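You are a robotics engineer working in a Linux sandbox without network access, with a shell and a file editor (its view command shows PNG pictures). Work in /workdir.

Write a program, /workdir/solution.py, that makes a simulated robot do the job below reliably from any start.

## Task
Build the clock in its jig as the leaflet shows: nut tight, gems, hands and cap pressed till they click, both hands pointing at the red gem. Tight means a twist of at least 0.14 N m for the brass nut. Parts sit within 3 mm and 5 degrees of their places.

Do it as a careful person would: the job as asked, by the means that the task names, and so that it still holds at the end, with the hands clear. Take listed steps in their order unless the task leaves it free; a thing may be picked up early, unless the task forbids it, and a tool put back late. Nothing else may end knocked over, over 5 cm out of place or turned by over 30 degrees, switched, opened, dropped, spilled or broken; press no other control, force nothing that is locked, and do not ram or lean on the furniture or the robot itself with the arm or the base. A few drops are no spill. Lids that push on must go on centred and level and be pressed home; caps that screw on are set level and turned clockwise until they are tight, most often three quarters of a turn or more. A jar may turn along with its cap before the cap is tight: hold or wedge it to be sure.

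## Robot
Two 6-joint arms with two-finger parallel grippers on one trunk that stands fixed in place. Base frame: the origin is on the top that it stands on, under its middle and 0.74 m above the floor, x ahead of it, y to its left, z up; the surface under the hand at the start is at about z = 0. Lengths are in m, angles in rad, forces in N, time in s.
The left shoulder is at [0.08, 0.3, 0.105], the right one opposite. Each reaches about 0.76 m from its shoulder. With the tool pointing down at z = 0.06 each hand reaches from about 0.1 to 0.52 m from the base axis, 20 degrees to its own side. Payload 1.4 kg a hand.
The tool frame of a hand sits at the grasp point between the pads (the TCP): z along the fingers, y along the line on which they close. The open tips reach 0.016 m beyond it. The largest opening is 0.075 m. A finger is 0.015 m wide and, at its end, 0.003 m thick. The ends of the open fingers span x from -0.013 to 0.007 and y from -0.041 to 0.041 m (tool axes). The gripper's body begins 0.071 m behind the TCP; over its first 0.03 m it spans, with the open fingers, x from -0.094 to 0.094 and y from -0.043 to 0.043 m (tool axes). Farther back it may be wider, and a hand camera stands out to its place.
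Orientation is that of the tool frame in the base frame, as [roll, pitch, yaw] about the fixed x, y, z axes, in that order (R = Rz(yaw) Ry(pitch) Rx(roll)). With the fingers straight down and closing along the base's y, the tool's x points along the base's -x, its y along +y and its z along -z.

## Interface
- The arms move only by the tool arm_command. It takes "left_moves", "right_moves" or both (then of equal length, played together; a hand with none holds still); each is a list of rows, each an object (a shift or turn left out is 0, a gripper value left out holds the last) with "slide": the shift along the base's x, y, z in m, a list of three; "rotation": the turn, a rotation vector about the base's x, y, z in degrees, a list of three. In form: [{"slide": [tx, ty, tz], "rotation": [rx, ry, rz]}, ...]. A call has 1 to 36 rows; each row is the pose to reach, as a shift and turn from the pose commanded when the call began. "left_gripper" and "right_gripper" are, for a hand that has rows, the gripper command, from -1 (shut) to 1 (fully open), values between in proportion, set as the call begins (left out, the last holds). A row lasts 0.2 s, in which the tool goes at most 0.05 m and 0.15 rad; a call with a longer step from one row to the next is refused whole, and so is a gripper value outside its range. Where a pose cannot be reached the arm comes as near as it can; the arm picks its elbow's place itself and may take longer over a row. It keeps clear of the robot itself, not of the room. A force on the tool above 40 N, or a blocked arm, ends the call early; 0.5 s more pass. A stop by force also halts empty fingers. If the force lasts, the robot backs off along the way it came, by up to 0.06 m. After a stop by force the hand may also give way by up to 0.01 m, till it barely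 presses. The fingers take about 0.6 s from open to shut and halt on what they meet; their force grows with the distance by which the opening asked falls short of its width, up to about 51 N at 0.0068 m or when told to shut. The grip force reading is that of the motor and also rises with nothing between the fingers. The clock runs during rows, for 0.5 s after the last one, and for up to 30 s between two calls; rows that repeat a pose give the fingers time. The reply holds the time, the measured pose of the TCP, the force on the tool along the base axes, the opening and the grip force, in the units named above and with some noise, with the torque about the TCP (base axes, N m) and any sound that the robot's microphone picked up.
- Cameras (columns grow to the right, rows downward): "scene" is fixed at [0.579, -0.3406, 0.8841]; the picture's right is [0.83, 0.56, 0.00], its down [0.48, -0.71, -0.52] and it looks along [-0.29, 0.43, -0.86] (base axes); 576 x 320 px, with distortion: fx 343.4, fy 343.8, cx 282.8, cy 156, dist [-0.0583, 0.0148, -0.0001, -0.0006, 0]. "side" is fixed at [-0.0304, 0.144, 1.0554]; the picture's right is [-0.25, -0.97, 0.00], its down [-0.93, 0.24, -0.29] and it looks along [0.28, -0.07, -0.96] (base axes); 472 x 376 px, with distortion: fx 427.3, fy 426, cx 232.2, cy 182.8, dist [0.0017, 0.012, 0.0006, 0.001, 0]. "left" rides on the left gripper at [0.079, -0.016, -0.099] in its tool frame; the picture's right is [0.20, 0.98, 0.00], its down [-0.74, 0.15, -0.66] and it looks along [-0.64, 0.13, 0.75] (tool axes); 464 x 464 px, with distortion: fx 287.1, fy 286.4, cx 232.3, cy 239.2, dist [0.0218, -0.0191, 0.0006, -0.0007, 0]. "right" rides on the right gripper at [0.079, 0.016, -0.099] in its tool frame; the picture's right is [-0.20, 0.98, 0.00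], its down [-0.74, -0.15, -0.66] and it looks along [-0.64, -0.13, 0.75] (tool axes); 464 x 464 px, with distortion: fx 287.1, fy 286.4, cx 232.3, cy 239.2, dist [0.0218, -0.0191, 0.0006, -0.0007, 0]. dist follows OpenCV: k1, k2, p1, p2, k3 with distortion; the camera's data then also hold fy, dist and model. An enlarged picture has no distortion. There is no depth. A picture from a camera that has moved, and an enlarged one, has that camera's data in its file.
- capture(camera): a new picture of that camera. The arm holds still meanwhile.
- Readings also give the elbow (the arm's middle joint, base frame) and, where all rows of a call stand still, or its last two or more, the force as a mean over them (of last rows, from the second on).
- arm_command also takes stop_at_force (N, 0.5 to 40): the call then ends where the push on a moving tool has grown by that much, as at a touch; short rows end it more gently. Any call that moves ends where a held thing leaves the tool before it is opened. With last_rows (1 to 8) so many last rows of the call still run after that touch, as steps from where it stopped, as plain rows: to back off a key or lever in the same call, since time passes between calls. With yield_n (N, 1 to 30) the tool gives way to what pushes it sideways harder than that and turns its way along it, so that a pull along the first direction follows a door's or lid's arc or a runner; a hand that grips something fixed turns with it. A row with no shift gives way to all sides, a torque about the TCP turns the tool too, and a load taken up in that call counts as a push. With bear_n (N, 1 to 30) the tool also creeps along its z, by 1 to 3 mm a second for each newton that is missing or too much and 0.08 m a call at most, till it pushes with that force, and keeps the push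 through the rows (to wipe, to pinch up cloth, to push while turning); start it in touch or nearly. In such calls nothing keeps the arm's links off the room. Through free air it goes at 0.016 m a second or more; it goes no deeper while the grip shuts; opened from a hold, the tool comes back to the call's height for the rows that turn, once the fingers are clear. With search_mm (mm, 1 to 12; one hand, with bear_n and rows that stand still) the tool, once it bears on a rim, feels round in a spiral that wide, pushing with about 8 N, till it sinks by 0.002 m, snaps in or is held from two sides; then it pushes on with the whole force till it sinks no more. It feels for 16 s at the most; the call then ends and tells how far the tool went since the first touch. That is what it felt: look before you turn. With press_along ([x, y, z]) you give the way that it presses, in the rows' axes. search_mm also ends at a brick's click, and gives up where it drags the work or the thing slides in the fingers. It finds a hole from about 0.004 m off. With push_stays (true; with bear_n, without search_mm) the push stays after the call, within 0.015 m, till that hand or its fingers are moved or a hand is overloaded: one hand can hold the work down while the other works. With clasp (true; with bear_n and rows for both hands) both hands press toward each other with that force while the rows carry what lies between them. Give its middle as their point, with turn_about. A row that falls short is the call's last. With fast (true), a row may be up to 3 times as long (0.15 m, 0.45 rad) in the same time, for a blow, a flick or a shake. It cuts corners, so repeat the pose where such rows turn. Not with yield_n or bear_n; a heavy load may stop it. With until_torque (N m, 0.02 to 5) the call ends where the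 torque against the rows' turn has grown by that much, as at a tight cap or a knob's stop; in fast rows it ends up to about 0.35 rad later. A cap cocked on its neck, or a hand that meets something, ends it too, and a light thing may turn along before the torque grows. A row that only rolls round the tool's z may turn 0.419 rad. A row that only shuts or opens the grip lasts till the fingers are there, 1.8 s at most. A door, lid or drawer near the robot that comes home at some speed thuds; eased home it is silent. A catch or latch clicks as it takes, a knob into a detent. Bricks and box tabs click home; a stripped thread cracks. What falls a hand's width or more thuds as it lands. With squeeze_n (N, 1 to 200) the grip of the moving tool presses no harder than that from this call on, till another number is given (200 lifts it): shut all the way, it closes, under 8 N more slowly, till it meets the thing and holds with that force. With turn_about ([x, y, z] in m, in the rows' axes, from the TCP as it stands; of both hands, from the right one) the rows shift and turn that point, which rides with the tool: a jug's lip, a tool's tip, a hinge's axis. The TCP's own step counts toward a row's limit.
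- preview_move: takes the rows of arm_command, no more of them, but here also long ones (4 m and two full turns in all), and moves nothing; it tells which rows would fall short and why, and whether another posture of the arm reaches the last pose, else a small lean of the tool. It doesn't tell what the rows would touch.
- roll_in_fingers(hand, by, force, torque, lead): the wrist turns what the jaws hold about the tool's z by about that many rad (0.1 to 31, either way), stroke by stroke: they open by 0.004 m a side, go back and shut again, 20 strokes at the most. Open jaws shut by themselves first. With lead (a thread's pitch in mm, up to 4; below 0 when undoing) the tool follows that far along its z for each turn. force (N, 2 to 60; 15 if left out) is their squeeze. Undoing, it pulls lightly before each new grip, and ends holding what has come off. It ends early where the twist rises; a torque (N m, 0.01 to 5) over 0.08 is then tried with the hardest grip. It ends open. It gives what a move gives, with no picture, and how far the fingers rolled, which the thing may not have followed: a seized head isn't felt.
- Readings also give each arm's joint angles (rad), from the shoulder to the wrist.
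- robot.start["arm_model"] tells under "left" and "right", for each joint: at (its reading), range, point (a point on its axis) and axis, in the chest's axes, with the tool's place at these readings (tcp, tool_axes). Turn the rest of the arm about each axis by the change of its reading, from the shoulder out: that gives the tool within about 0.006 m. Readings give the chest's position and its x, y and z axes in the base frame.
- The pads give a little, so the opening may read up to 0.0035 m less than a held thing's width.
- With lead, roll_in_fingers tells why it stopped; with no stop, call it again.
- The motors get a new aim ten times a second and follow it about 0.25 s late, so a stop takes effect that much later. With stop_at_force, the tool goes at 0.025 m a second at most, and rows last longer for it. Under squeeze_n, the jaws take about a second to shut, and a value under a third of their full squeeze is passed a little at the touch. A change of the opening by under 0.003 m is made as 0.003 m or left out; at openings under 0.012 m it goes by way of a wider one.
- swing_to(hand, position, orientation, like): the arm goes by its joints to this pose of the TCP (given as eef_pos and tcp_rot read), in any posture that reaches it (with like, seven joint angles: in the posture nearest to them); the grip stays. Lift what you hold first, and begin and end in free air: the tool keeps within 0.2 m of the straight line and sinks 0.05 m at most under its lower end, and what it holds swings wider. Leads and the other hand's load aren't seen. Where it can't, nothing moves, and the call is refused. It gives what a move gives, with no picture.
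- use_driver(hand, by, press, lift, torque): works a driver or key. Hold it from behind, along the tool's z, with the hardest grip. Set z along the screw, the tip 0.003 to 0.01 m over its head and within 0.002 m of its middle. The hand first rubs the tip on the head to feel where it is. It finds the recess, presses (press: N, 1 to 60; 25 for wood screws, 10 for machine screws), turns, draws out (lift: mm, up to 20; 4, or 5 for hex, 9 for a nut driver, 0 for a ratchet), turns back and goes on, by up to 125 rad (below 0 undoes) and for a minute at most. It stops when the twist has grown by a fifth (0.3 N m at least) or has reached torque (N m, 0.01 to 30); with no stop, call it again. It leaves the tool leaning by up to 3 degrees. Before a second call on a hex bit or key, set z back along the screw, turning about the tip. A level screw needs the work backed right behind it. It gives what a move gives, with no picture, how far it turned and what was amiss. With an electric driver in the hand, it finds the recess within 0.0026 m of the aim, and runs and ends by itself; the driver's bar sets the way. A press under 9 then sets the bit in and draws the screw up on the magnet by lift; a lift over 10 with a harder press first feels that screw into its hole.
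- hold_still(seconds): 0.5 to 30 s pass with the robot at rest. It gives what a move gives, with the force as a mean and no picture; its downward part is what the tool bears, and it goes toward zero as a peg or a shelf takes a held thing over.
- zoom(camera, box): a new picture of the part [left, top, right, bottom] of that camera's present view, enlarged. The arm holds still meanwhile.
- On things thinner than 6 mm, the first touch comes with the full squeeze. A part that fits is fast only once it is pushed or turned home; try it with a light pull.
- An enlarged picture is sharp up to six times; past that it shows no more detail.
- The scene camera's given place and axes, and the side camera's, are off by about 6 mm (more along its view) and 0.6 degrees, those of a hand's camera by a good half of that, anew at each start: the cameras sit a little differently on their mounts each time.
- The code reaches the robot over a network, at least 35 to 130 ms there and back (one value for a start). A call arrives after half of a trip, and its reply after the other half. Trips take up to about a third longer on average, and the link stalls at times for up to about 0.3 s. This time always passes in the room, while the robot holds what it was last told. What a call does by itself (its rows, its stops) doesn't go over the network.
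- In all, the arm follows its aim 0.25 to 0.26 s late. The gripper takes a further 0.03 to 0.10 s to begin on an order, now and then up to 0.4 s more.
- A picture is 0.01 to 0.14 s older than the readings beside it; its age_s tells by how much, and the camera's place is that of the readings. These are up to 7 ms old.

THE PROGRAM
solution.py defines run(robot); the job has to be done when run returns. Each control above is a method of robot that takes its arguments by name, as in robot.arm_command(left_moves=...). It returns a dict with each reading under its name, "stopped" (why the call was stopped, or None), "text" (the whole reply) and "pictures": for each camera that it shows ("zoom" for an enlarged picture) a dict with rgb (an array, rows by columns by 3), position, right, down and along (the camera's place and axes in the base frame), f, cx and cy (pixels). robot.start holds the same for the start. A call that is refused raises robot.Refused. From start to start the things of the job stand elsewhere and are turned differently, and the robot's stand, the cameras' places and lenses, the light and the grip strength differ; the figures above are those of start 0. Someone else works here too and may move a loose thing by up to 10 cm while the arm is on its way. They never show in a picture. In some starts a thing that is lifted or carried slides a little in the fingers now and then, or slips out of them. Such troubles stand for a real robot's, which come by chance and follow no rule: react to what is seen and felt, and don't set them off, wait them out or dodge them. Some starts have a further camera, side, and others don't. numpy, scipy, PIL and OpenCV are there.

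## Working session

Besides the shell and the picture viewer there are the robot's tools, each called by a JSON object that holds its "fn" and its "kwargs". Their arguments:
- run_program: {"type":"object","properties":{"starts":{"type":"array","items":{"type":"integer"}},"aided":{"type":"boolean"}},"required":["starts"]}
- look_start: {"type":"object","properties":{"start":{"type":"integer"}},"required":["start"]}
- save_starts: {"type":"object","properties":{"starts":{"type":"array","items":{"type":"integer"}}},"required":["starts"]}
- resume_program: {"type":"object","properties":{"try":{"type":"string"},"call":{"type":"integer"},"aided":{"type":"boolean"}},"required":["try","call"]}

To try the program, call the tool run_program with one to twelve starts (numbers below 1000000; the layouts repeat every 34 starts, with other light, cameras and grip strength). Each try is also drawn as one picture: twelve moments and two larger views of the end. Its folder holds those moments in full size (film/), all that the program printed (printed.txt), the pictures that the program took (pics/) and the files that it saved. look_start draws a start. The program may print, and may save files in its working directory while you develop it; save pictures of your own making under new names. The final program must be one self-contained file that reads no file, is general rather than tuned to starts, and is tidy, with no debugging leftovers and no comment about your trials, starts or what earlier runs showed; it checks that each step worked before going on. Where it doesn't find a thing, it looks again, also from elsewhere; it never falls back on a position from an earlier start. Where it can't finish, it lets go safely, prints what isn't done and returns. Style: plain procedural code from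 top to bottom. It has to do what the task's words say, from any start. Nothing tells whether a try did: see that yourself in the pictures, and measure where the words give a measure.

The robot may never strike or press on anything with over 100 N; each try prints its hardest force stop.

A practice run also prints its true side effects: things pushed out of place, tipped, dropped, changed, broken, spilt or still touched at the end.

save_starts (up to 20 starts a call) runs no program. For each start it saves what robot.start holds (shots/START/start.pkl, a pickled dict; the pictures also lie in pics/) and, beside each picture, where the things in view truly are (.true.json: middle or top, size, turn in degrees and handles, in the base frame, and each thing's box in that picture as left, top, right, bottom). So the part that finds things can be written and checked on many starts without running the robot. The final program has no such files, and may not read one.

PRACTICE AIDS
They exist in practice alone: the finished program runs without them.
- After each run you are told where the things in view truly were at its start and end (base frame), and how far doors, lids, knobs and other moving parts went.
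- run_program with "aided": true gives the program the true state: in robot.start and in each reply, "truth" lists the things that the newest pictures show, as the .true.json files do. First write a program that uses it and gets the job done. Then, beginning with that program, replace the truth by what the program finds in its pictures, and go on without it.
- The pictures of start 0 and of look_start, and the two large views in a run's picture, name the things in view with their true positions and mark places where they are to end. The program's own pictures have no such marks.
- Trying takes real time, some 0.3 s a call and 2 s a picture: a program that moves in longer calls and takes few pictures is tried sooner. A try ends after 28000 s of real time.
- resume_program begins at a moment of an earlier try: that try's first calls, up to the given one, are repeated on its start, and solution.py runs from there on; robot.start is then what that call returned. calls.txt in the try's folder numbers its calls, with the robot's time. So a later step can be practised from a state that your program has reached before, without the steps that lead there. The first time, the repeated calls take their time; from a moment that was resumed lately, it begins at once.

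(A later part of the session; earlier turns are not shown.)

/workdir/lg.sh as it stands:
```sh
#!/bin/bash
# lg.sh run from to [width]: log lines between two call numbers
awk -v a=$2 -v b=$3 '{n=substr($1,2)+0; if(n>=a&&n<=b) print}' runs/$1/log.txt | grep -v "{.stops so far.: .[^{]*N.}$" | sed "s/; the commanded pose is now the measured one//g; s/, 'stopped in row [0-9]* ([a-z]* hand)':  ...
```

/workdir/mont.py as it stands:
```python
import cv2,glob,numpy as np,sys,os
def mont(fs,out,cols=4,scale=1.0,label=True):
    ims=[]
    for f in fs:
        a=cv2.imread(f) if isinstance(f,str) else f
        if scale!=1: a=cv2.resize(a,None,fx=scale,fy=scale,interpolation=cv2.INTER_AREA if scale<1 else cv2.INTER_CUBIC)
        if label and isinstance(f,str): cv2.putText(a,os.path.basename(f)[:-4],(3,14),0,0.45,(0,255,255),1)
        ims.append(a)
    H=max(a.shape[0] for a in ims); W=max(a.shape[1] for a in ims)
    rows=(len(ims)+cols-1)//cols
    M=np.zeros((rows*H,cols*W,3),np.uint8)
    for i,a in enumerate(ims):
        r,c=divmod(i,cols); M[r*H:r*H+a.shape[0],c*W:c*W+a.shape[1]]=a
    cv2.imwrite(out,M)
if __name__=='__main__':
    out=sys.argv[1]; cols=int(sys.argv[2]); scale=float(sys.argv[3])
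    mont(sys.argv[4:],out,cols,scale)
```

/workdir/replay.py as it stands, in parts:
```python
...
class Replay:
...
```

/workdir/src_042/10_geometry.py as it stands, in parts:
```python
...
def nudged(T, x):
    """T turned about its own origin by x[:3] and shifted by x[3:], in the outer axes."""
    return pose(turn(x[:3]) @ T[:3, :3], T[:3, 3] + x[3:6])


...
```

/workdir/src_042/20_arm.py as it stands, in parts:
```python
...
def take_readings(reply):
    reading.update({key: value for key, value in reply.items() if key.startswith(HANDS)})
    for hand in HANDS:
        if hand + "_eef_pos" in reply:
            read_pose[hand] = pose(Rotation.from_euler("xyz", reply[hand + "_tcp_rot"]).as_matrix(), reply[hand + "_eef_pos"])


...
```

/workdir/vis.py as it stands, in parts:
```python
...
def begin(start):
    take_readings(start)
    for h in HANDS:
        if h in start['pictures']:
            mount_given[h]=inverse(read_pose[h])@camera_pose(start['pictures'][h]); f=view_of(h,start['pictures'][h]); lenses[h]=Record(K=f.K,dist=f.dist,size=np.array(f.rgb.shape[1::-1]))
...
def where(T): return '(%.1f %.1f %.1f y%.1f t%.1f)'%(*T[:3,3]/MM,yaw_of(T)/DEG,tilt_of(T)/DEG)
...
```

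```bash
cd /workdir && cat src/30_vision.py
```

```text
# ---------------------------------------------------------------- pictures

# Hue and its spread in degrees; saturation where it starts, is full, and ends; brightness from and to (the table's is 1).
COLOURS = {
    "red": (358, 18, 0.30, 0.60, 2, 0.15, 9), "pink": (345, 25, 0.12, 0.32, 0.8, 0.25, 9),
    "blue": (228, 32, 0.12, 0.42, 2, 0.12, 9), "green": (120, 52, 0.15, 0.42, 2, 0.1, 9),
    "purple": (295, 40, 0.12, 0.38, 2, 0.12, 9), "jewel": (230, 146, 0.12, 0.40, 2, 0.12, 9), "label": (108, 16, 0.30, 0.55, 2, 0.35, 9),
    "rubber": (5, 11, 0.45, 0.70, 2, 0.3, 9), "brass": (40, 14, 0.22, 0.82, 2, 0.15, 9),
    "steel": (0, 999, -1, 0, 0.27, 0.3, 9), "black": (0, 999, -1, 0, 0.4, 0, 0.55), "white": (0, 999, -1, 0, 0.22, 0.85, 9),
    "pine": (35, 10, 0.18, 0.32, 0.55, 0.4, 9), "oak": (29, 8, 0.40, 0.56, 0.78, 0.25, 9),
    "navy": (228, 25, 0.15, 0.40, 2, 0.1, 1.3), "yellow": (56, 14, 0.22, 0.50, 2, 0.4, 9),
    "orange": (29, 13, 0.30, 0.58, 2, 0.6, 9), "brown": (20, 13, 0.30, 0.55, 2, 0.1, 1.0),
}

mount_given = {}
mount_error = {hand: np.zeros(6) for hand in HANDS}
table_colour = {}


def camera_pose(picture):
    axes = np.array([picture["right"], picture["down"], picture["along"]], float).T
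    return pose(Rotation.from_matrix(axes).as_matrix(), picture["position"])


def mount(hand):
    return nudged(np.eye(4), mount_error[hand]) @ mount_given[hand]


def view_of(hand, picture):
    view = Record(camera=hand, raw=picture["rgb"].astype(np.float32), q=motor_angles(hand, read_pose[hand]),
                  K=np.array([[picture["f"], 0, picture["cx"]], [0, picture.get("fy", picture["f"]), picture["cy"]], [0, 0, 1]]),
                  dist=np.array(picture.get("dist", np.zeros(5)), float), gripper=gripper_shape(reading[hand + "_finger_gap"]))
    return refreshed(view)


def refreshed(view):
    """Applies what is known by now of the arm, the camera's mount and its colour cast."""
    view.rgb = view.raw / table_colour.get(view.camera, np.float32(130))
    view.tool = pose_at(view.camera, view.q)
    view.T = view.tool @ mount(view.camera)
    view.eye = view.T[:3, 3]
    return view


def project(view, points):
    local = (np.asarray(points, float) - view.eye) @ view.T[:3, :3]
    flat = local[..., :2] / np.maximum(local[..., 2:], 1e-3)
    x, y = flat[..., 0], flat[..., 1]
    k1, k2, p1, p2 = view.dist[:4]
    r2 = np.minimum(x * x + y * y, 2.0)
    grow = 1 + k1 * r2 + k2 * r2 * r2
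    bent = np.stack([x * grow + 2 * p1 * x * y + p2 * (r2 + 2 * x * x), y * grow + 2 * p2 * x * y + p1 * (r2 + 2 * y * y)], -1)
    return bent * view.K.diagonal()[:2] + view.K[:2, 2]


def on_plane(view, pixels, z):
    flat = cv2.undistortPoints(np.asarray(pixels, float).reshape(-1, 1, 2), view.K, view.dist).reshape(-1, 2)
    rays = np.c_[flat, np.ones(len(flat))] @ view.T[:3, :3].T
    return view.eye + rays * ((z - view.eye[2]) / np.minimum(rays[:, 2:], -1e-3))


def pixel_size(view, point):
    return max((point - view.eye) @ view.T[:3, 2], 0.02) / view.K[0, 0]


def sample(view, pixels):
    pixels = pixels.astype(np.float32)
    return cv2.remap(view.rgb, pixels[..., 0], pixels[..., 1], cv2.INTER_LINEAR, borderMode=cv2.BORDER_REPLICATE)


def standing_out(tone, window):
    """From 0 to 1: how far each pixel rises over its surroundings in the window."""
    tone = tone.astype(np.float32)
    return np.clip((tone - cv2.morphologyEx(tone, cv2.MORPH_OPEN, np.ones(window, np.uint8)) - 0.08) / 0.25, 0, 1)


def likeness(rgb, colour, window=(1, 99)):
    """From 0 to 1: how well each pixel has this colour. Pale and black also have to stand out within the window."""
    if colour == "pale":
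        return standing_out(np.log(rgb.min(-1) + 0.05), window)
    hue, spread, faint, full, vivid, dark, bright = COLOURS[colour]
    h, s, v = np.moveaxis(cv2.cvtColor(np.ascontiguousarray(rgb, np.float32), cv2.COLOR_RGB2HSV), -1, 0)
    v = np.log(np.maximum(v, 0.01))
    margins = [(spread - np.abs((h - hue + 180) % 360 - 180)) / 6, (s - faint) / (full - faint) - 0.5, (vivid - s) / 0.12,
               (v - float(np.log(dark + 0.002))) / 0.5, (float(np.log(bright)) - v) / 0.5]
    return np.clip(np.min(margins, axis=0) + 0.5, 0, 1) * (standing_out(-v, window) if colour == "black" else 1)


def contrast(rgb, colour):
    """From 0 to 1: how much paler, or else darker, each pixel is than those right round it. Soft shadows don't count."""
    tone = np.log(rgb.min(-1) + 0.05) if colour == "pale" else -np.log(rgb.max(-1) + 0.05)
    return np.clip(0.5 + (tone - cv2.GaussianBlur(tone, (0, 0), 4)) / 0.15, 0, 1)


def blocked(eye, points, solids, margin=0.0, reach=1.0):
    """Which of the lines of sight from the eye to the points meet one of the solids."""
    hit = np.zeros(len(points), bool)
    for piece in solids:
        if piece.planes is not None:
            rate = (points - eye) @ piece.planes[:, :3].T + 1e-15
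            crossing = (margin - piece.planes[:, 3] - piece.planes[:, :3] @ eye) / rate
            hit |= np.where(rate < 0, crossing, 0).max(1) < np.minimum(np.where(rate > 0, crossing, 9).min(1), reach)
    return hit


def in_sight(view, points, margin=0.7 * MM):
    pixels = project(view, points)
    seen = np.all((pixels > 2) & (pixels < np.array(view.rgb.shape[1::-1]) - 3), axis=1)
    if view.gripper:
        back = inverse(view.tool)
        seen[seen] = ~blocked(placed(back, view.eye), placed(back, points[seen]), view.gripper, margin)
    return seen


# ---------------------------------------------------------------- fitting a shape to a picture

def outline_of(view, shape, T, count=300):
    """Points on the edges of the shape that face the camera, with their outward normals in the picture and colours."""
    eye = placed(inverse(T), view.eye)
    loops = []
    for piece in shape:
        corners = piece.points
        if piece.planes is not None:
            corners = corners[cv2.convexHull(project(view, placed(T, corners)).astype(np.float32), clockwise=True, returnPoints=False)[:, 0]]
        elif eye[2] < corners[0, 2]:
            continue
        corners = np.r_[corners, corners[:1]]
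        loops.append((piece, corners, np.r_[0, np.cumsum(np.linalg.norm(np.diff(corners, axis=0), axis=1))]))
    spacing = max(sum(way[-1] for _, _, way in loops) / count, 1.5 * pixel_size(view, T[:3, 3]))
    points, normals, colours = [], [], []
    for piece, corners, way in loops:
        at = np.arange(min(spacing, way[-1]) / 2, way[-1], spacing)
        here, ahead = (np.stack([np.interp(s, way, c) for c in corners.T], 1) for s in (at, at + 0.01 * MM))
        others = [other for other in shape if other is not piece]
        free = ~blocked(eye, here, others, -0.1 * MM)
        if piece.colour:
            free &= ~blocked(eye, here, [other for other in others if other.colour == piece.colour and piece.planes is not None], 0.1 * MM, 9)
        along = unit(project(view, placed(T, ahead[free])) - project(view, placed(T, here[free])))
        points.append(placed(T, here[free]))
        normals.append(along[:, ::-1] * [-1, 1])
        colours += [piece.colour or ""] * free.sum()
    return np.concatenate(points), np.concatenate(normals), np.array(colours)


def grid(reach, step):
    """Shifts within reach along each axis."""
    axes = [np.arange(-np.floor(r / step + 0.01), np.floor(r / step + 0.01) + 1) * step for r in reach]
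    return np.stack(np.meshgrid(*axes), -1).reshape(-1, 3)


def open_pixels(view):
    """1 where the picture shows something other than the gripper."""
    mask = np.ones(view.rgb.shape[:2], np.uint8)
    for piece in view.gripper:
        cv2.fillConvexPoly(mask, cv2.convexHull(project(view, placed(view.tool, piece.points)).round().astype(np.int32)), 0)
    return cv2.erode(mask, np.ones((5, 5), np.uint8))


def match(view, shape, starts, shifts, step, count=120, rate=likeness):
    """Tries each start with each shift. For each start: how well the colours fill the outline, and the best pose."""
    width = max(0.7 * step / pixel_size(view, starts[0][:3, 3]), 1.0)
    visible = open_pixels(view).astype(np.float32)
    maps = {colour: cv2.GaussianBlur(rate(view.rgb, colour), (0, 0), 0.5 * width) for colour in {piece.colour for piece in shape} - {None}}
    found = []
    for T in starts:
        points, normals, colours = outline_of(view, shape, T, count)
        total, seen = 0.0, 0.0
        for colour in set(colours) - {""}:
            pixels = project(view, points[colours == colour] + shifts[:, None]).astype(np.float32)
            across = (normals[colours == colour] * width).astype(np.float32)
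            inner, outer, shown = (cv2.remap(image, at, None, cv2.INTER_LINEAR) for image, at in
                                   ((maps[colour], pixels - across), (maps[colour], pixels + across), (visible, pixels)))
            total, seen = total + np.sum((inner - outer) * shown, axis=1), seen + shown.sum(1)
        score = total / np.maximum(seen, 0.6 * np.sum(colours != "") + 1e-9)
        found.append((score.max(), shifted(T, shifts[score.argmax()])))
    return sorted(found, key=lambda entry: -entry[0])


def seek_edges(view, pixels, normals, colours, reach):
    """How far along each normal the picture's edge lies, within reach, and from 0 to 1 how clear it is."""
    step = max(reach / 8, 0.5)
    half, side = max(int(round(0.9 / step)), 1), 6
    offsets = np.arange(-int(reach / step) - 1 - side, int(reach / step) + 2 + side) * step
    lines = pixels[:, None] + normals[:, None] * offsets[:, None]
    rgb = np.mean([sample(view, lines + k * step * normals[:, None, ::-1] * [-1, 1]) for k in (-1, 0, 1)], axis=0)
    tone = np.log(rgb + 0.12)
    tone -= 0.6 * tone.mean(-1, keepdims=True)
    score = np.linalg.norm(np.roll(tone, half, 1) - np.roll(tone, -half, 1), axis=-1)[:, side:-side]
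    weight = np.full(score.shape, 0.7)
    for colour in set(colours) - {""}:
        like = likeness(rgb[colours == colour], colour)
        fall = np.mean([np.roll(like, k, 1) - np.roll(like, -k, 1) for k in range(half, side + 1)], axis=0)[:, side:-side]
        weight[colours == colour] = np.clip(0.15 + 1.7 * fall, 0.02, 1)
    offsets, rows = offsets[side:-side], np.arange(len(score))
    peaks = (score[:, 1:-1] >= score[:, :-2]) & (score[:, 1:-1] >= score[:, 2:])
    strength = (score / (score + 0.08) * weight)[:, 1:-1] * peaks
    best = np.argmax(strength * np.exp(-0.7 * (offsets[1:-1] / reach) ** 2), axis=1)
    before, peak, after = (score[rows, best + i] for i in range(3))
    fraction = np.clip(0.5 * (after - before) / (2 * peak - before - after + 1e-9), -0.5, 0.5)
    return offsets[best + 1] + fraction * step, np.clip(1.6 * strength[rows, best], 0, 1)


def fit(views, shape, start, slack, reach, axes=np.eye(3), count=300, expected=None, size_doubt=0.0):
    """Moves the shape from start till its edges lie on those in the views.

    slack: how far (rad and m, about and along the axes) it may lie from the expected pose, or else from start.
    reach: how far edges are sought at first. The result's quality runs from 0 to 1.
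    """
    prior = np.eye(8)  # the last two unknowns are how much blur swells all outlines, and how much larger the thing looks than it is
    prior[:6, :6] = np.kron(np.eye(2), axes.T) / np.asarray(slack)[:, None]
    T = start
    for scale in (1, 1, 0.6, 0.4, 0.25, 0.15, 0.1, 0.1):
        rows, misses, weights, spans = [], [], [], []
        for view in views:
            points, normals, colours = outline_of(view, shape, T, count)
            seen = in_sight(view, points)
            if seen.sum() < 8:
                continue
            points, normals, colours = points[seen], normals[seen], colours[seen]
            pixels = project(view, points)
            size = pixel_size(view, T[:3, 3])
            span = max(scale * reach / size, 1.5, 0.6 * MM / size)
            miss, clear = seek_edges(view, pixels, normals, colours, span)
            slope = np.stack([np.sum((project(view, points + 1e-5 * e) - pixels) * normals, 1) for e in np.eye(3)], 1) / 1e-5
            noise = max(0.7, 0.12 * MM / size)
            arms = points - T[:3, 3]
            swell = np.full(len(slope), max(0.2, 0.1 * MM / size))
            rows.append(np.c_[np.cross(arms, slope), slope, swell, size_doubt * np.sum(arms * slope, axis=1)] / noise)
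            misses.append(miss / noise)
            weights.append(clear)
            spans.append(np.full(len(miss), span / noise))
        if not rows:
            return Record(T=start, quality=0.0, knowledge=np.zeros((6, 6)))
        rows, misses, weights, spans = (np.concatenate(part) for part in (rows, misses, weights, spans))
        move, pull = np.zeros(8), prior.T @ prior @ np.r_[difference(start if expected is None else expected, T), 0, 0]
        for _ in range(4):
            trust = weights / (1 + ((misses - rows @ move) / (0.35 * spans)) ** 2)
            knowledge = rows.T @ (rows * trust[:, None])
            move = np.linalg.solve(knowledge + prior.T @ prior, rows.T @ (trust * misses) + pull)
        T = nudged(T, move)
    return Record(T=T, quality=float(np.mean(trust)), knowledge=knowledge[:6, :6])


# ---------------------------------------------------------------- calibration

fixes = []


def find_fingers(views):
    """Sets the camera's place on its hand by where the finger tips show."""
    shifts = []
    for view in views:
        tips, T, bare = view.gripper[:2], view.tool, Record(**{**vars(view), "gripper": []})
        start = match(bare, tips, [T], grid([0.010, 0.010, 0.020], 2 * MM) @ view.T[:3, :3].T, 2 * MM)[0][1]
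        found = fit([bare], tips, start, [1e-4] * 3 + [0.01] * 3, 2.5 * MM)
        if found.quality > 0.45:
            shifts.append((inverse(found.T) @ T)[:3, 3])
    if not shifts:
        raise Trouble(f"the {views[0].camera} camera does not show the fingers")
    mount_error[views[0].camera][3:] += np.median(shifts, axis=0)


def add_fix(view, thing, found):
    """Keeps where a view showed a thing that lies level at a known height."""
    spread = [0.2 * DEG] * 3 + [1 * MM + 0.003 * np.linalg.norm(found.T[:3, 3] - view.eye)] * 3
    covariance = 6 * np.linalg.inv(found.knowledge + np.eye(6)) + np.diag(spread) ** 2
    fixes.append(Record(hand=view.camera, q=view.q, thing=thing,
                        seen=inverse(view.T) @ found.T, weight=np.linalg.inv(np.linalg.cholesky(covariance))))


def calibrate():
    """Finds the errors of the arms and the tilts of their cameras with which all fixes agree, and where the things then lie."""
    seen = list({id(fix.thing): fix.thing for fix in fixes}.values())
    index = {id(thing): 30 + 3 * i for i, thing in enumerate(seen)}
    likely = np.tile(np.r_[[2.5 * DEG] * 6, [0.8 * DEG] * 2, 0.1 * DEG, [4 * MM] * 3, [0.3 * DEG] * 3], 2)

    def place(x, thing):
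        i = index[id(thing)]
        return level([x[i], x[i + 1], thing.T[2, 3]], x[i + 2])

    def misses(x):
        errors = {hand: x[15 * i:15 * i + 15] for i, hand in enumerate(HANDS)}
        feet = {hand: foot_of(hand, errors[hand][:12]) for hand in HANDS}
        mounts = {hand: pose(turn(errors[hand][12:]), mount_error[hand][3:]) @ mount_given[hand] for hand in HANDS}
        shown = np.array([feet[fix.hand] @ forward(fix.q + errors[fix.hand][:6]) @ mounts[fix.hand] @ fix.seen for fix in fixes])
        meant = np.array([place(x, fix.thing) for fix in fixes])
        apart = np.c_[turn_of(shown[:, :3, :3] @ meant[:, :3, :3].transpose(0, 2, 1)), (shown - meant)[:, :3, 3]]
        return np.concatenate([x[:30] / likely] + [fix.weight @ d for fix, d in zip(fixes, apart)])

    if not fixes:
        return
    x = np.concatenate([np.r_[arm_error[hand], mount_error[hand][:3]] for hand in HANDS] + [[*thing.T[:2, 3], yaw_of(thing.T)] for thing in seen])
    for loss in ("soft_l1", "cauchy"):
        x = least_squares(misses, x, loss=loss, f_scale=2.0, x_scale=0.01, max_nfev=15, ftol=1e-4).x
    for i, hand in enumerate(HANDS):
        arm_error[hand], mount_error[hand][:3] = x[15 * i:15 * i + 12], x[15 * i + 12:15 * i + 15]
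    for thing in seen:
        thing.T = place(x, thing)
    return misses(x)[30:].reshape(-1, 6)
```

```bash
cd /workdir && ./lg.sh 042_start64 925 1010 250 | head -60; cat res.py
```

```text
[925 2496s]   > preview_move {} {'every row is in reach': ''}
[927 2497s]   > preview_move {} {'every row is in reach': ''}
[929 2498s]   > preview_move {} {'every row is in reach': ''}
[930 2499s]   > preview_move {} {'every row is in reach': ''}
[930 2499s] plan pink gem (109.1 200.3 4.0 y-2.9 t0.1) left (108.9 200.1 22.3 y53.3 t179.9) lean 0.0 direct True rough False 0.66 gap 31.0
[933 2505s]   > arm_command {} {'left hand out of rea': " 2: the arm would meet the robot's body; short by 0.034 m and 0.0 rad)"}
[934 2505s]   > arm_command {} {'left hand out of rea': " 1: the arm would meet the robot's body; short by 0.009 m and 0.0 rad)"}
[935 2506s]   > arm_command {} {'left hand out of rea': " 1: the arm would meet the robot's body; short by 0.009 m and 0.0 rad)"}
[936 2506s]   > arm_command {} {'left hand out of rea': " 1: the arm would meet the robot's body; short by 0.007 m and 0.0 rad)"}
[936 2506s] TROUBLE pink gem the left hand does not get to its aim
[944 2522s]   > preview_move {} {'every row is in reach': ''}
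[946 2523s]   > preview_move {} {'every row is in reach': ''}
[948 2524s]   > preview_move {} {'every row is in reach': ''}
[950 2525s]   > preview_move {} {'every row is in reach': ''}
[951 2525s]   > preview_move {} {'every row is in reach': ''}
[951 2525s] plan pink gem (109.1 200.3 4.0 y-2.9 t0.1) left (108.8 200.2 22.3 y23.3 t179.9) lean 0.0 direct True rough False 0.88 gap 31.0
[953 2533s]   > arm_command {} {'left hand out of rea': "35: the arm would meet the robot's body; short by 0.007 m and 0.0 rad)"}
[955 2534s]   > arm_command {} {'left hand out of rea': " 1: the arm would meet the robot's body; short by 0.006 m and 0.0 rad)"}
[956 2535s]   > arm_command {} {'left hand out of rea': " 1: the arm would meet the robot's body; short by 0.008 m and 0.0 rad)"}
[957 2535s]   > arm_command {} {'left hand out of rea': " 1: the arm would meet the robot's body; short by 0.008 m and 0.0 rad)"}
[957 2535s] TROUBLE pink gem the left hand does not get to its aim
[988 2556s]   > preview_move {} {'every row is in reach': ''}
[990 2557s]   > preview_move {} {'every row is in reach': ''}
[992 2558s]   > preview_move {} {'every row is in reach': ''}
[994 2559s]   > preview_move {} {'every row is in reach': ''}
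[995 2560s]   > preview_move {} {'every row is in reach': ''}
[995 2560s] plan pink gem (109.1 200.3 4.0 y-2.9 t0.1) left (108.9 200.1 22.3 y53.3 t179.9) lean 0.0 direct True rough False 1.46 gap 31.0
[997 2565s]   > arm_command {} {'left hand out of rea': " 2: the arm would meet the robot's body; short by 0.032 m and 0.0 rad)"}
[998 2565s]   > arm_command {} {'left hand out of rea': " 1: the arm would meet the robot's body; short by 0.009 m and 0.0 rad)"}
[999 2566s]   > arm_command {} {'left hand out of rea': " 1: the arm would meet the robot's body; short by 0.008 m and 0.0 rad)"}
[1000 2566s]   > arm_command {} {'left hand out of rea': " 1: the arm would meet the robot's body; short by 0.009 m and 0.0 rad)"}
[1000 2566s] TROUBLE pink gem the left hand does not get to its aim
# res.py run:call [run:call ...] -> blob.py with the checkpoints, keyed by clock
from vis import *
import zlib,base64
out={}
for a in sys.argv[1:]:
    run,n=a.split(':'); n=int(n); R=state(run,n)
    for c in R.calls[:n]:
        if isinstance(c[2],dict): take_readings(c[2])
    clock=[c[2]['clock'] for c in R.calls[:n] if isinstance(c[2],dict) and 'clock' in c[2]][-1]
    out[clock]=pickle.loads(pickle.dumps({k:globals()[k] for k in ('things','arm_error','mount_error','mount_given','table_colour','opening','lenses','reading','read_pose','trim','holding','fallen','NAME')}))
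    print(a,'-> call',len(open(R.dir+'/calls.txt').readlines())-len(R.calls)+n,clock,[(t.kind,t.fixed) for t in things if t.fixed])
open('blob.py','w').write('BLOB=%r\n'%base64.b64encode(zlib.compress(pickle.dumps(out))))
```

```bash
cd /workdir && cat > c6.py <<'E'
from vis import *
R=Replay(sys.argv[1]); begin(R.start)
for n in range(int(sys.argv[2])-20,int(sys.argv[3])+1):
    c=R.calls[n-1]; r=c[2]
    if not isinstance(r,dict): continue
    h='left' if 'left_moves' in c[1] else 'right'
    before=read_pose[h].copy(); take_readings(r)
    if n<int(sys.argv[2]) or h+'_moves' not in c[1]: continue
    rows=c[1][h+'_moves']; P=[nudged(before,np.r_[np.array(w['rotation'])*DEG,w['slide']]) for w in rows]
    print(n,c[0][:7],h,len(rows),'from',where(before),'->',[where(p) for p in P[-3:]],'got',where(read_pose[h]),'gap',r.get(h+'_finger_gap'),np.round(r.get(h+'_joint angles',[]),2).tolist(),[str(v)[-90:] for k,v in r.items() if 'out of reach' in k])
E
python3 c6.py 042_start64 929 936; python3 c6.py 042_start64 951 957
```

```text
929 preview left 18 from (59.5 611.3 177.1 y-90.3 t168.7) -> ['(122.0 -3.2 44.0 y152.9 t158.5)', '(122.0 -3.2 44.0 y152.9 t158.5)', '(121.9 -3.4 22.1 y152.9 t158.5)'] got (59.5 611.3 177.1 y-90.3 t168.7) gap None [] []
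930 preview right 18 from (60.3 -609.0 175.2 y89.4 t168.6) -> ['(120.7 -6.7 42.1 y151.5 t159.1)', '(120.7 -6.7 42.1 y151.5 t159.1)', '(120.6 -6.5 20.3 y151.5 t159.1)'] got (60.3 -609.0 175.2 y89.4 t168.6) gap None [] []
931 arm_com left 3 from (59.5 611.3 177.1 y-90.3 t168.7) -> ['(59.5 611.3 177.1 y-90.3 t168.7)', '(59.5 611.3 177.1 y-90.3 t168.7)', '(59.5 611.3 177.1 y-90.3 t168.7)'] got (59.1 611.3 178.2 y-90.2 t168.7) gap 0.0313 [-1.57, 0.16, 0.0, 1.43, 1.36, 1.57, -0.0] []
932 arm_com left 36 from (59.1 611.3 178.2 y-90.2 t168.7) -> ['(135.2 181.5 77.3 y52.8 t179.6)', '(135.2 181.5 77.3 y52.8 t179.6)', '(135.2 181.5 77.3 y52.8 t179.6)'] got (135.0 180.5 76.0 y53.4 t178.8) gap 0.0313 [1.26, -0.4, 0.0, 2.34, 1.22, 1.57, -0.95] []
933 arm_com left 3 from (135.0 180.5 76.0 y53.4 t178.8) -> ['(110.7 203.2 75.8 y53.4 t178.8)', '(110.4 203.1 41.9 y53.4 t178.8)', '(110.4 203.1 41.9 y53.4 t178.8)'] got (110.8 198.1 76.2 y52.3 t179.6) gap 0.0313 [1.39, -0.52, 0.0, 2.4, 1.27, 1.57, -0.84] ["row 2 (row 2: the arm would meet the robot's body; short by 0.034 m and 0.0 rad)"]
934 arm_com left 6 from (110.8 198.1 76.2 y52.3 t179.6) -> ['(110.5 204.1 43.2 y52.8 t179.6)', '(110.5 204.1 43.2 y52.8 t179.6)', '(110.5 204.1 43.2 y52.8 t179.6)'] got (110.5 198.4 76.2 y52.6 t179.5) gap 0.0313 [1.39, -0.52, 0.0, 2.4, 1.27, 1.57, -0.83] ["row 1 (row 1: the arm would meet the robot's body; short by 0.009 m and 0.0 rad)"]
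935 arm_com left 6 from (110.5 198.4 76.2 y52.6 t179.5) -> ['(110.5 204.1 43.2 y52.8 t179.6)', '(110.5 204.1 43.2 y52.8 t179.6)', '(110.5 204.1 43.2 y52.8 t179.6)'] got (110.5 198.5 76.1 y52.6 t179.5) gap 0.0313 [1.39, -0.52, 0.0, 2.4, 1.27, 1.57, -0.83] ["row 1 (row 1: the arm would meet the robot's body; short by 0.009 m and 0.0 rad)"]
936 arm_com left 6 from (110.5 198.5 76.1 y52.6 t179.5) -> ['(110.5 204.1 43.2 y52.8 t179.6)', '(110.5 204.1 43.2 y52.8 t179.6)', '(110.5 204.1 43.2 y52.8 t179.6)'] got (110.0 199.4 75.2 y52.6 t179.4) gap 0.0313 [1.4, -0.52, 0.0, 2.41, 1.27, 1.57, -0.83] ["row 1 (row 1: the arm would meet the robot's body; short by 0.007 m and 0.0 rad)"]
951 preview right 18 from (60.3 -609.0 175.2 y89.4 t168.6) -> ['(120.7 -6.7 42.1 y151.5 t159.1)', '(120.7 -6.7 42.1 y151.5 t159.1)', '(120.6 -6.5 20.3 y151.5 t159.1)'] got (60.3 -609.0 175.2 y89.4 t168.6) gap None [] []
952 arm_com left 36 from (59.3 609.7 177.6 y-90.4 t169.3) -> ['(268.5 364.4 143.7 y149.8 t174.7)', '(268.2 355.6 142.2 y146.1 t174.8)', '(267.9 346.9 140.7 y142.4 t175.0)'] got (266.5 346.9 137.7 y143.6 t175.7) gap 0.0313 [-0.09, -0.18, 0.0, 1.93, 1.31, 1.57, -0.72] []
953 arm_com left 36 from (266.5 346.9 137.7 y143.6 t175.7) -> ['(133.9 181.3 74.0 y24.0 t178.8)', '(109.6 204.0 73.9 y24.0 t178.9)', '(109.3 203.8 39.9 y24.0 t178.9)'] got (116.8 196.2 73.9 y21.9 t179.8) gap 0.0313 [1.43, -0.61, 0.0, 2.45, 1.3, 1.57, -1.33] ["row 35 (row 35: the arm would meet the robot's body; short by 0.007 m and 0.0 rad)"]
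954 arm_com left 1 from (116.8 196.2 73.9 y21.9 t179.8) -> ['(116.8 196.2 73.9 y21.9 t179.8)'] got (116.1 198.1 74.0 y22.7 t179.6) gap 0.0313 [1.44, -0.61, 0.0, 2.45, 1.31, 1.57, -1.31] []
955 arm_com left 6 from (116.1 198.1 74.0 y22.7 t179.6) -> ['(110.7 203.8 42.8 y22.8 t179.7)', '(110.7 203.8 42.8 y22.8 t179.7)', '(110.7 203.8 42.8 y22.8 t179.7)'] got (116.0 199.0 73.2 y22.8 t179.5) gap 0.0313 [1.44, -0.61, 0.0, 2.45, 1.31, 1.57, -1.31] ["row 1 (row 1: the arm would meet the robot's body; short by 0.006 m and 0.0 rad)"]
956 arm_com left 6 from (116.0 199.0 73.2 y22.8 t179.5) -> ['(110.7 203.8 42.8 y22.8 t179.7)', '(110.7 203.8 42.8 y22.8 t179.7)', '(110.7 203.8 42.8 y22.8 t179.7)'] got (115.8 198.9 73.2 y22.8 t179.5) gap 0.0313 [1.44, -0.61, 0.0, 2.45, 1.31, 1.57, -1.31] ["row 1 (row 1: the arm would meet the robot's body; short by 0.008 m and 0.0 rad)"]
957 arm_com left 6 from (115.8 198.9 73.2 y22.8 t179.5) -> ['(110.7 203.8 42.8 y22.8 t179.7)', '(110.7 203.8 42.8 y22.8 t179.7)', '(110.7 203.8 42.8 y22.8 t179.7)'] got (115.8 198.9 73.2 y22.8 t179.5) gap 0.0313 [1.44, -0.61, 0.0, 2.45, 1.31, 1.57, -1.31] ["row 1 (row 1: the arm would meet the robot's body; short by 0.008 m and 0.0 rad)"]
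```

```bash
cd /workdir && python3 c6.py 042_start64 918 928 | cut -c1-260; ./lg.sh 042_start64 915 929 200; grep -n "^92[4-9]\|^93[0-4]" runs/042_start64/calls.txt | cut -c1-200 | head -12
```

```text
919 arm_com left 30 from (271.2 192.3 95.7 y148.7 t178.2) -> ['(60.0 608.6 174.6 y-90.0 t169.0)', '(60.0 608.6 174.6 y-90.0 t169.0)', '(60.0 608.6 174.6 y-90.0 t169.0)'] got (59.5 611.3 177.1 y-90.3 t168.7) gap 0.0255 [-1.57, 0.16, 0.0, 1.43, 1.35, 1.57, -0.01
920 preview left 15 from (59.5 611.3 177.1 y-90.3 t168.7) -> ['(106.0 206.5 78.6 y172.8 t179.4)', '(105.7 206.4 41.9 y172.8 t179.4)', '(105.5 206.4 20.0 y172.8 t179.4)'] got (59.5 611.3 177.1 y-90.3 t168.7) gap None [] []
921 preview left 15 from (59.5 611.3 177.1 y-90.3 t168.7) -> ['(105.6 206.4 78.4 y-172.2 t179.4)', '(105.3 206.3 41.7 y-172.2 t179.4)', '(105.1 206.2 19.8 y-172.2 t179.4)'] got (59.5 611.3 177.1 y-90.3 t168.7) gap None [] []
922 preview left 17 from (59.5 611.3 177.1 y-90.3 t168.7) -> ['(108.8 206.1 79.2 y52.8 t179.6)', '(108.5 206.0 42.3 y52.8 t179.6)', '(108.3 205.9 20.4 y52.8 t179.6)'] got (59.5 611.3 177.1 y-90.3 t168.7) gap None [] []
923 preview right 19 from (60.3 -609.0 175.2 y89.4 t168.6) -> ['(120.1 -9.6 40.5 y141.1 t156.2)', '(120.1 -9.6 40.5 y141.1 t156.2)', '(119.9 -9.4 18.7 y141.1 t156.2)'] got (60.3 -609.0 175.2 y89.4 t168.6) gap None [] []
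924 preview right 21 from (60.3 -609.0 175.2 y89.4 t168.6) -> ['(119.1 -12.8 41.1 y-39.0 t151.0)', '(119.1 -12.8 41.1 y-39.0 t151.0)', '(118.9 -12.6 19.2 y-39.0 t151.0)'] got (60.3 -609.0 175.2 y89.4 t168.6) gap None [] []
925 preview right 20 from (60.3 -609.0 175.2 y89.4 t168.6) -> ['(120.6 -10.1 39.9 y141.0 t151.2)', '(120.6 -10.1 39.9 y141.0 t151.2)', '(120.5 -9.9 18.0 y141.0 t151.2)'] got (60.3 -609.0 175.2 y89.4 t168.6) gap None [] []
926 preview right 21 from (60.3 -609.0 175.2 y89.4 t168.6) -> ['(119.7 -13.4 40.3 y-39.1 t146.0)', '(119.7 -13.4 40.3 y-39.1 t146.0)', '(119.5 -13.2 18.4 y-39.1 t146.0)'] got (60.3 -609.0 175.2 y89.4 t168.6) gap None [] []
927 preview left 19 from (59.5 611.3 177.1 y-90.3 t168.7) -> ['(121.9 -6.3 44.0 y142.6 t155.6)', '(121.9 -6.3 44.0 y142.6 t155.6)', '(121.7 -6.5 22.1 y142.6 t155.6)'] got (59.5 611.3 177.1 y-90.3 t168.7) gap None [] []
928 preview right 20 from (60.3 -609.0 175.2 y89.4 t168.6) -> ['(120.2 -13.9 39.5 y-39.2 t141.1)', '(120.2 -13.9 39.5 y-39.2 t141.1)', '(120.0 -13.7 17.6 y-39.2 t141.1)'] got (60.3 -609.0 175.2 y89.4 t168.6) gap None [] []
[917 2482s] host dial q 0.58 r[0.0,0.1,-0.2] s[-1.3,-0.2,0.1]
[918 2483s] lies pink gem (-0.1 -0.5 1.3 y-0.4 t0.6) 0.71 0.85
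[918 2483s] placed True
[918 2483s] CHECKPOINT pink gem
[923 2495s]   > preview_move {} {'every row is in reach': ''}
[925 2496s]   > preview_move {} {'every row is in reach': ''}
[927 2497s]   > preview_move {} {'every row is in reach': ''}
[929 2498s]   > preview_move {} {'every row is in reach': ''}
924:924 1881.2 s preview_move
925:925 1881.6 s preview_move
926:926 1881.9 s preview_move
927:927 1882.2 s preview_move
928:928 1882.5 s preview_move
929:929 1882.7 s preview_move
930:930 1883.1 s preview_move
931:931 1884.7 s arm_command
932:932 1892.6 s arm_command
933:933 1893.6 s arm_command
934:934 1894.4 s arm_command
```

```bash
cd /workdir && cat > c7.py <<'E'
from vis import *
R=Replay(sys.argv[1])
for n in eval(sys.argv[2]):
    c=R.calls[n-1]; print(n,c[0],c[2]['text'][:900] if isinstance(c[2],dict) else c[2]); print()
E
python3 c7.py 042_start64 "[920,921,922,924,926]"
```

```text
920 preview_move left hand would fall short: row 14, 15 (row 14: the arm would meet the robot's body; short by 0.032 m and 0.0 rad; no clear posture reaches the last pose from here; it does with the tool turned by [0.035, 0.262, 0.0] rad about the base axes)

921 preview_move left hand would fall short: row 14, 15 (row 14: the arm would meet the robot's body; short by 0.032 m and 0.0 rad; no clear posture reaches the last pose from here)

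922 preview_move left hand would fall short: row 11, 12, 13, 14, 15, 16, 17 (row 11: joint 6 at its end (1 is at the shoulder); short by 0.025 m and 2.967 rad; no clear posture reaches the last pose from here)

924 preview_move right hand would fall short: row 12, 13, 14, 15, 16, 17, 18, 19, 20, 21 (row 12: joint 4 at its end (1 is at the shoulder); short by 0.051 m and 3.456 rad; another posture of the arm reaches the last pose)

926 preview_move right hand would fall short: row 12, 13, 14, 15, 16, 17, 18, 19, 20, 21 (row 12: joint 4 at its end (1 is at the shoulder); short by 0.05 m and 3.386 rad; another posture of the arm reaches the last pose)
```

```bash
cd /workdir && ./lg.sh 042_start64 957 988 250 | grep -v preview_move | head -30; ./lg.sh 042_start64 1000 1100 250 | grep -v preview_move | head -40
```

```text
[957 2535s]   > arm_command {} {'left hand out of rea': " 1: the arm would meet the robot's body; short by 0.008 m and 0.0 rad)"}
[957 2535s] TROUBLE pink gem the left hand does not get to its aim
[1000 2566s]   > arm_command {} {'left hand out of rea': " 1: the arm would meet the robot's body; short by 0.009 m and 0.0 rad)"}
[1000 2566s] TROUBLE pink gem the left hand does not get to its aim
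[1049 2594s] plan pink gem (109.1 200.3 4.0 y-2.9 t0.1) left (108.8 200.2 22.3 y23.3 t179.9) lean 0.0 direct True rough False 1.68 gap 31.0
[1051 2602s]   > arm_command {} {'left hand out of rea': "36: the arm would meet the robot's body; short by 0.033 m and 0.0 rad)"}
[1053 2603s]   > arm_command {} {'left hand out of rea': " 1: the arm would meet the robot's body; short by 0.008 m and 0.0 rad)"}
[1054 2604s]   > arm_command {} {'left hand out of rea': " 1: the arm would meet the robot's body; short by 0.008 m and 0.0 rad)"}
[1055 2604s]   > arm_command {} {'left hand out of rea': " 1: the arm would meet the robot's body; short by 0.009 m and 0.0 rad)"}
[1055 2604s] TROUBLE pink gem the left hand does not get to its aim
```

```bash
cd /workdir && awk '{n=substr($1,2)+0; if(n>1055) print}' runs/042_start64/log.txt | grep -v preview_move | cut -c1-220 | tail -30; python3 c7.py 042_start64 "range(958,990)" | grep -v '^$' | cut -c1-230 | grep preview | head -24
```

```text
[1124 2639s] plan pink gem (109.1 200.3 4.0 y-2.9 t0.1) right (108.8 200.2 22.3 y23.3 t179.9) lean 0.0 direct False rough False 1.78 gap 31.0
[1128 2650s]   > arm_command {} {'right hand out of re': 'int 4 at its end (1 is at the shoulder); short by 0.008 m and 0.0 rad)'}
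[1128 2650s] TROUBLE pink gem the right hand does not get to its aim
[1129 2651s]   > arm_command {} {'right hand out of re': 'int 4 at its end (1 is at the shoulder); short by 0.008 m and 0.0 rad)'}
[1197 2690s] plan pink gem (109.1 200.3 4.0 y-2.9 t0.1) right (111.0 195.6 23.4 y-66.6 t150.0) lean 30.0 direct False rough False 1.96 gap 31.0
[1199 2697s]   > arm_command {} {'right hand out of re': "18: the arm would meet the robot's body; short by 0.019 m and 0.0 rad)"}
[1200 2697s]   > arm_command {} {'right hand out of re': " 1: the arm would meet the robot's body; short by 0.007 m and 0.0 rad)"}
[1201 2698s]   > arm_command {} {'right hand out of re': " 1: the arm would meet the robot's body; short by 0.007 m and 0.0 rad)"}
[1202 2698s]   > arm_command {} {'right hand out of re': " 1: the arm would meet the robot's body; short by 0.008 m and 0.0 rad)"}
[1202 2698s] TROUBLE pink gem the right hand does not get to its aim
[1202 2698s] STOPPED the pink gem could not be set in
961 preview_move left hand would fall short: row 14, 15 (row 14: the arm would meet the robot's body; short by 0.03 m and 0.0 rad; no clear posture reaches the last pose from here; it does with the tool turned by [-0.157, 0.209, 0
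962 preview_move left hand would fall short: row 14, 15 (row 14: the arm would meet the robot's body; short by 0.032 m and 0.0 rad; no clear posture reaches the last pose from here)
963 preview_move left hand would fall short: row 14, 15 (row 14: the arm would meet the robot's body; short by 0.032 m and 0.0 rad; no clear posture reaches the last pose from here)
964 preview_move left hand would fall short: row 14, 15 (row 14: the arm would meet the robot's body; short by 0.037 m and 0.0 rad; no clear posture reaches the last pose from here)
965 preview_move left hand would fall short: row 14, 15 (row 14: the arm would meet the robot's body; short by 0.03 m and 0.0 rad; no clear posture reaches the last pose from here; it does with the tool turned by [-0.157, 0.209, 0
966 preview_move left hand would fall short: row 14, 15 (row 14: the arm would meet the robot's body; short by 0.03 m and 0.0 rad; no clear posture reaches the last pose from here; it does with the tool turned by [-0.07, 0.524, 0.
967 preview_move left hand would fall short: row 14, 15 (row 14: the arm would meet the robot's body; short by 0.031 m and 0.0 rad; no clear posture reaches the last pose from here)
968 preview_move left hand would fall short: row 15, 16 (row 15: the arm would meet the robot's body; short by 0.037 m and 0.0 rad; no clear posture reaches the last pose from here; it does with the tool turned by [0.035, 0.262, 0
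969 preview_move left hand would fall short: row 14, 15 (row 14: the arm would meet the robot's body; short by 0.033 m and 0.0 rad; no clear posture reaches the last pose from here)
970 preview_move left hand would fall short: row 14, 15, 16 (row 14: the arm would meet the robot's body; short by 0.004 m and 0.0 rad; no clear posture reaches the last pose from here)
971 preview_move left hand would fall short: row 15, 16 (row 15: the arm would meet the robot's body; short by 0.034 m and 0.0 rad; no clear posture reaches the last pose from here)
972 preview_move left hand would fall short: row 14, 15 (row 14: the arm would meet the robot's body; short by 0.035 m and 0.0 rad; no clear posture reaches the last pose from here)
973 preview_move left hand would fall short: row 14, 15 (row 14: the arm would meet the robot's body; short by 0.029 m and 0.0 rad; another posture of the arm reaches the last pose)
974 preview_move left hand would fall short: row 14, 15 (row 14: the arm would meet the robot's body; short by 0.029 m and 0.0 rad; no clear posture reaches the last pose from here; it does with the tool turned by [-0.419, 0.314, 
975 preview_move left hand would fall short: row 14, 15 (row 14: the arm would meet the robot's body; short by 0.031 m and 0.0 rad; no clear posture reaches the last pose from here)
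976 preview_move left hand would fall short: row 13, 14 (row 13: the arm would meet the robot's body; short by 0.031 m and 0.0 rad; no clear posture reaches the last pose from here)
977 preview_move left hand would fall short: row 14, 15 (row 14: the arm would meet the robot's body; short by 0.027 m and 0.0 rad; another posture of the arm reaches the last pose)
978 preview_move left hand would fall short: row 15, 16 (row 15: the arm would meet the robot's body; short by 0.038 m and 0.0 rad; no clear posture reaches the last pose from here; it does with the tool turned by [0.07, 0.524, 0.
979 preview_move left hand would fall short: row 14, 15, 16 (row 14: the arm would meet the robot's body; short by 0.005 m and 0.0 rad; no clear posture reaches the last pose from here)
980 preview_move left hand would fall short: row 14, 15 (row 14: the arm would meet the robot's body; short by 0.029 m and 0.0 rad; no clear posture reaches the last pose from here; it does with the tool turned by [-0.401, 0.314, 
981 preview_move left hand would fall short: row 15, 16 (row 15: the arm would meet the robot's body; short by 0.036 m and 0.0 rad; no clear posture reaches the last pose from here)
982 preview_move left hand would fall short: row 13, 14 (row 13: the arm would meet the robot's body; short by 0.031 m and 0.0 rad; no clear posture reaches the last pose from here)
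983 preview_move left hand would fall short: row 15, 16 (row 15: the arm would meet the robot's body; short by 0.034 m and 0.0 rad; no clear posture reaches the last pose from here)
984 preview_move left hand would fall short: row 14, 15 (row 14: the arm would meet the robot's body; short by 0.026 m and 0.0 rad; another posture of the arm reaches the last pose)
```

```bash
cd /workdir && ls -d runs/*start30 runs/*start64 2>/dev/null; for d in runs/*start30; do grep -h "plan .*gem (1[01][0-9]\.[0-9] \(19[0-9]\|20[0-9]\)" $d/log.txt | cut -c1-170 | head -5; done; python3 c7.py 042_start64 "range(1056,1200)" | grep "every row" | cut -c1-50 | tr '\n' ' '
```

```text
runs/032_start30
runs/033_start30
runs/042_start64
[598 2100s] plan pink gem (109.6 200.5 4.0 y3.3 t0.1) left (111.1 200.3 23.1 y172.7 t170.1) lean -10.0 direct True rough False 0.88 gap 31.0
1116 preview_move every row is in reach 1117 preview_move every row is in reach 1119 preview_move every row is in reach 1121 preview_move every row is in reach 1123 preview_move every row is in reach 1124 preview_move every row is in reach 1186 preview_move every row is in reach 1190 preview_move every row is in reach 1192 preview_move every row is in reach 1194 preview_move every row is in reach 1196 preview_move every row is in reach 1197 preview_move every row is in reach 
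```

```bash
cd /workdir && cat > c8.py <<'E'
from vis import *
R=Replay('042_start64')
for n in (922,924):
    c=R.calls[n-1]; rows=c[1].get('left_moves') or c[1]['right_moves']; print(n,[(i+1,np.round(w['rotation']).astype(int).tolist()) for i,w in enumerate(rows)][8:13])
E
python3 c8.py; cat src/10_geometry.py src/35_table.py; cat ed.py
```

```text
922 [(9, [-1, 12, -151]), (10, [1, 15, -173]), (11, [-3, -15, 164]), (12, [-4, -15, 142]), (13, [-4, -15, 142])]
924 [(9, [-14, -15, 116]), (10, [-16, -21, 139]), (11, [-19, -29, 161]), (12, [19, 36, -167]), (13, [16, 38, -143])]
"""Builds the sunflower clock of the leaflet with two arms and the cameras on their hands."""
from types import SimpleNamespace as Record

import cv2
import numpy as np
from scipy.optimize import least_squares
from scipy.spatial import ConvexHull
from scipy.spatial.transform import Rotation

MM = 0.001
DEG = np.pi / 180
UP = np.array([0.0, 0.0, 1.0])
HANDS = ("left", "right")


class Trouble(Exception):
    """A step did not work."""


# ---------------------------------------------------------------- poses (4 x 4 matrices)

def unit(v):
    return v / np.maximum(np.linalg.norm(v, axis=-1, keepdims=True), 1e-12)


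def wrap(angle):
    return (angle + np.pi) % (2 * np.pi) - np.pi


def pose(rotation=None, position=(0, 0, 0)):
    T = np.eye(4)
    if rotation is not None:
        T[:3, :3] = rotation
    T[:3, 3] = position
    return T


def turn(vector):
    return cv2.Rodrigues(np.asarray(vector, float))[0]


def turn_of(rotation):
    return Rotation.from_matrix(rotation).as_rotvec()


def turn_onto(a, b):
    """The smallest rotation that takes direction a to direction b."""
    axis = np.cross(a, b)
    return turn(unit(axis) * np.arctan2(np.linalg.norm(axis), np.dot(a, b)))


def level(position, yaw=0.0):
    return pose(turn(UP * yaw), position)


def yaw_of(T):
    return np.arctan2(T[1, 0], T[0, 0])


def tilt_of(T):
    return np.arccos(np.clip(T[2, 2], -1, 1))


def inverse(T):
    return pose(T[:3, :3].T, -T[:3, :3].T @ T[:3, 3])


def placed(T, points):
    return np.asarray(points, float) @ T[:3, :3].T + T[:3, 3]


def shifted(T, shift):
    return pose(T[:3, :3], T[:3, 3] + shift)


def nudged(T, x):
    """T turned about its own origin by x[:3] and shifted by x[3:], in the outer axes."""
    return pose(turn(x[:3]) @ T[:3, :3], T[:3, 3] + x[3:6])


def difference(A, B):
    """The turn and shift that take B to A."""
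    return np.r_[turn_of(A[:3, :3] @ B[:3, :3].T), A[:3, 3] - B[:3, 3]]


def circle(radius, z=0.0, count=24):
    a = np.arange(count) * 2 * np.pi / count
    return np.c_[radius * np.cos(a), radius * np.sin(a), np.full(count, z)]




# ---------------------------------------------------------------- what lies on the table, as a map of heights

MAP_CORNER, MAP_CELLS = np.array([-0.2, -0.9]), (1100, 1800)
POSTS = [(-32, 81), (-32, 31), (-32, -19), (-32, -69), (28, 86), (28, -14)]
ROBOT_FEET = [lathe(None, (52, 0), (52, 30)), lathe(None, (35, 0), (35, 400)), prism(None, oblong(-190, -15, -90, 90), 0, 400),
              *[piece for y in (300, -300) for piece in (prism(None, oblong(20, 100, y - 102, y + 102), 0, 5), lathe(None, (48, 0), (48, 400), at=(60, y)))]]
# What stands with a thing without being part of its shape. The leaflet leans behind the jig, the lantern kit stands to its right.
AROUND = {
    "base": [prism(None, oblong(-12, 12, -117, 117), 0, 3), *[lathe(None, (5, 3), (5, 6), at=(0, y)) for y in (-107, 107)],
             *[prism(None, oblong(195 + 0.3 * z, 400, -190, 290), 0, z + 10) for z in range(0, 300, 10)],
             prism(None, oblong(-80, 400, -900, -437), 0, 18), prism(None, oblong(-70, 400, -900, -451), 0, 135), prism(None, oblong(110, 400, -900, -451), 0, 175)],
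    "board": [lathe(None, (6, 8), (6, 18), at=at) for at in POSTS],
}

things = []


def all_of(kind):
    return [thing for thing in things if thing.kind == kind]


def loose(*kinds):
    return [thing for thing in things if thing.kind in kinds and not thing.fixed]


def all_but(thing):
    return [rest for rest in things if rest is not thing]


def the(kind):
    if not all_of(kind):
        raise Trouble(f"the {kind} was not found")
    return all_of(kind)[0]


def note(kind, T):
    things.append(Record(kind=kind, T=T, fixed=False, laid=0))
    return things[-1]


def forget(thing):
    things[:] = all_but(thing)


def cells(points):
    return np.clip(np.round((np.asarray(points)[..., :2] - MAP_CORNER) / MM), 0, np.array(MAP_CELLS) - 1).astype(np.int32)


def height_map(among, widen=0.0):
    """The greatest height over each square mm, with every outline widened."""
    bodies = [piece.points for piece in ROBOT_FEET] + [
        placed(thing.T, piece.points) for thing in among for piece in SHAPES[thing.kind] + AROUND.get(thing.kind, []) if piece.planes is not None]
    heights = np.zeros(MAP_CELLS, np.float32)
    for points in sorted(bodies, key=lambda points: points[:, 2].max()):
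        outline = cv2.convexHull(cells(points)[:, ::-1].copy())
        cv2.fillConvexPoly(heights, outline, points[:, 2].max())
        if widen:
            cv2.polylines(heights, [outline], True, points[:, 2].max(), int(2 * widen / MM))
    return heights


def height_at(heights, points):
    at = cells(points)
    return heights[at[..., 0], at[..., 1]]


def hidden(heights, eye, points):
    """Which of the points have something in front of them."""
    lines = points + np.arange(0.008, 0.13, 0.004)[:, None, None] * unit(eye - points)
    return np.any(lines[..., 2] < height_at(heights, lines), axis=0)
def sub(f,a,b,count=1):
    f='/workdir/src/'+f+'.py'; s=open(f).read(); assert s.count(a)>=1,(f,a); assert count!=1 or s.count(a)==1,(f,a,s.count(a)); open(f,'w').write(s.replace(a,b))
def swap(f,start,end,b):
    """replaces from `start` up to (not including) `end`"""
    f='/workdir/src/'+f+'.py'; s=open(f).read(); i=s.index(start); j=s.index(end,i+1) if end else len(s); open(f,'w').write(s[:i]+b+s[j:])
```

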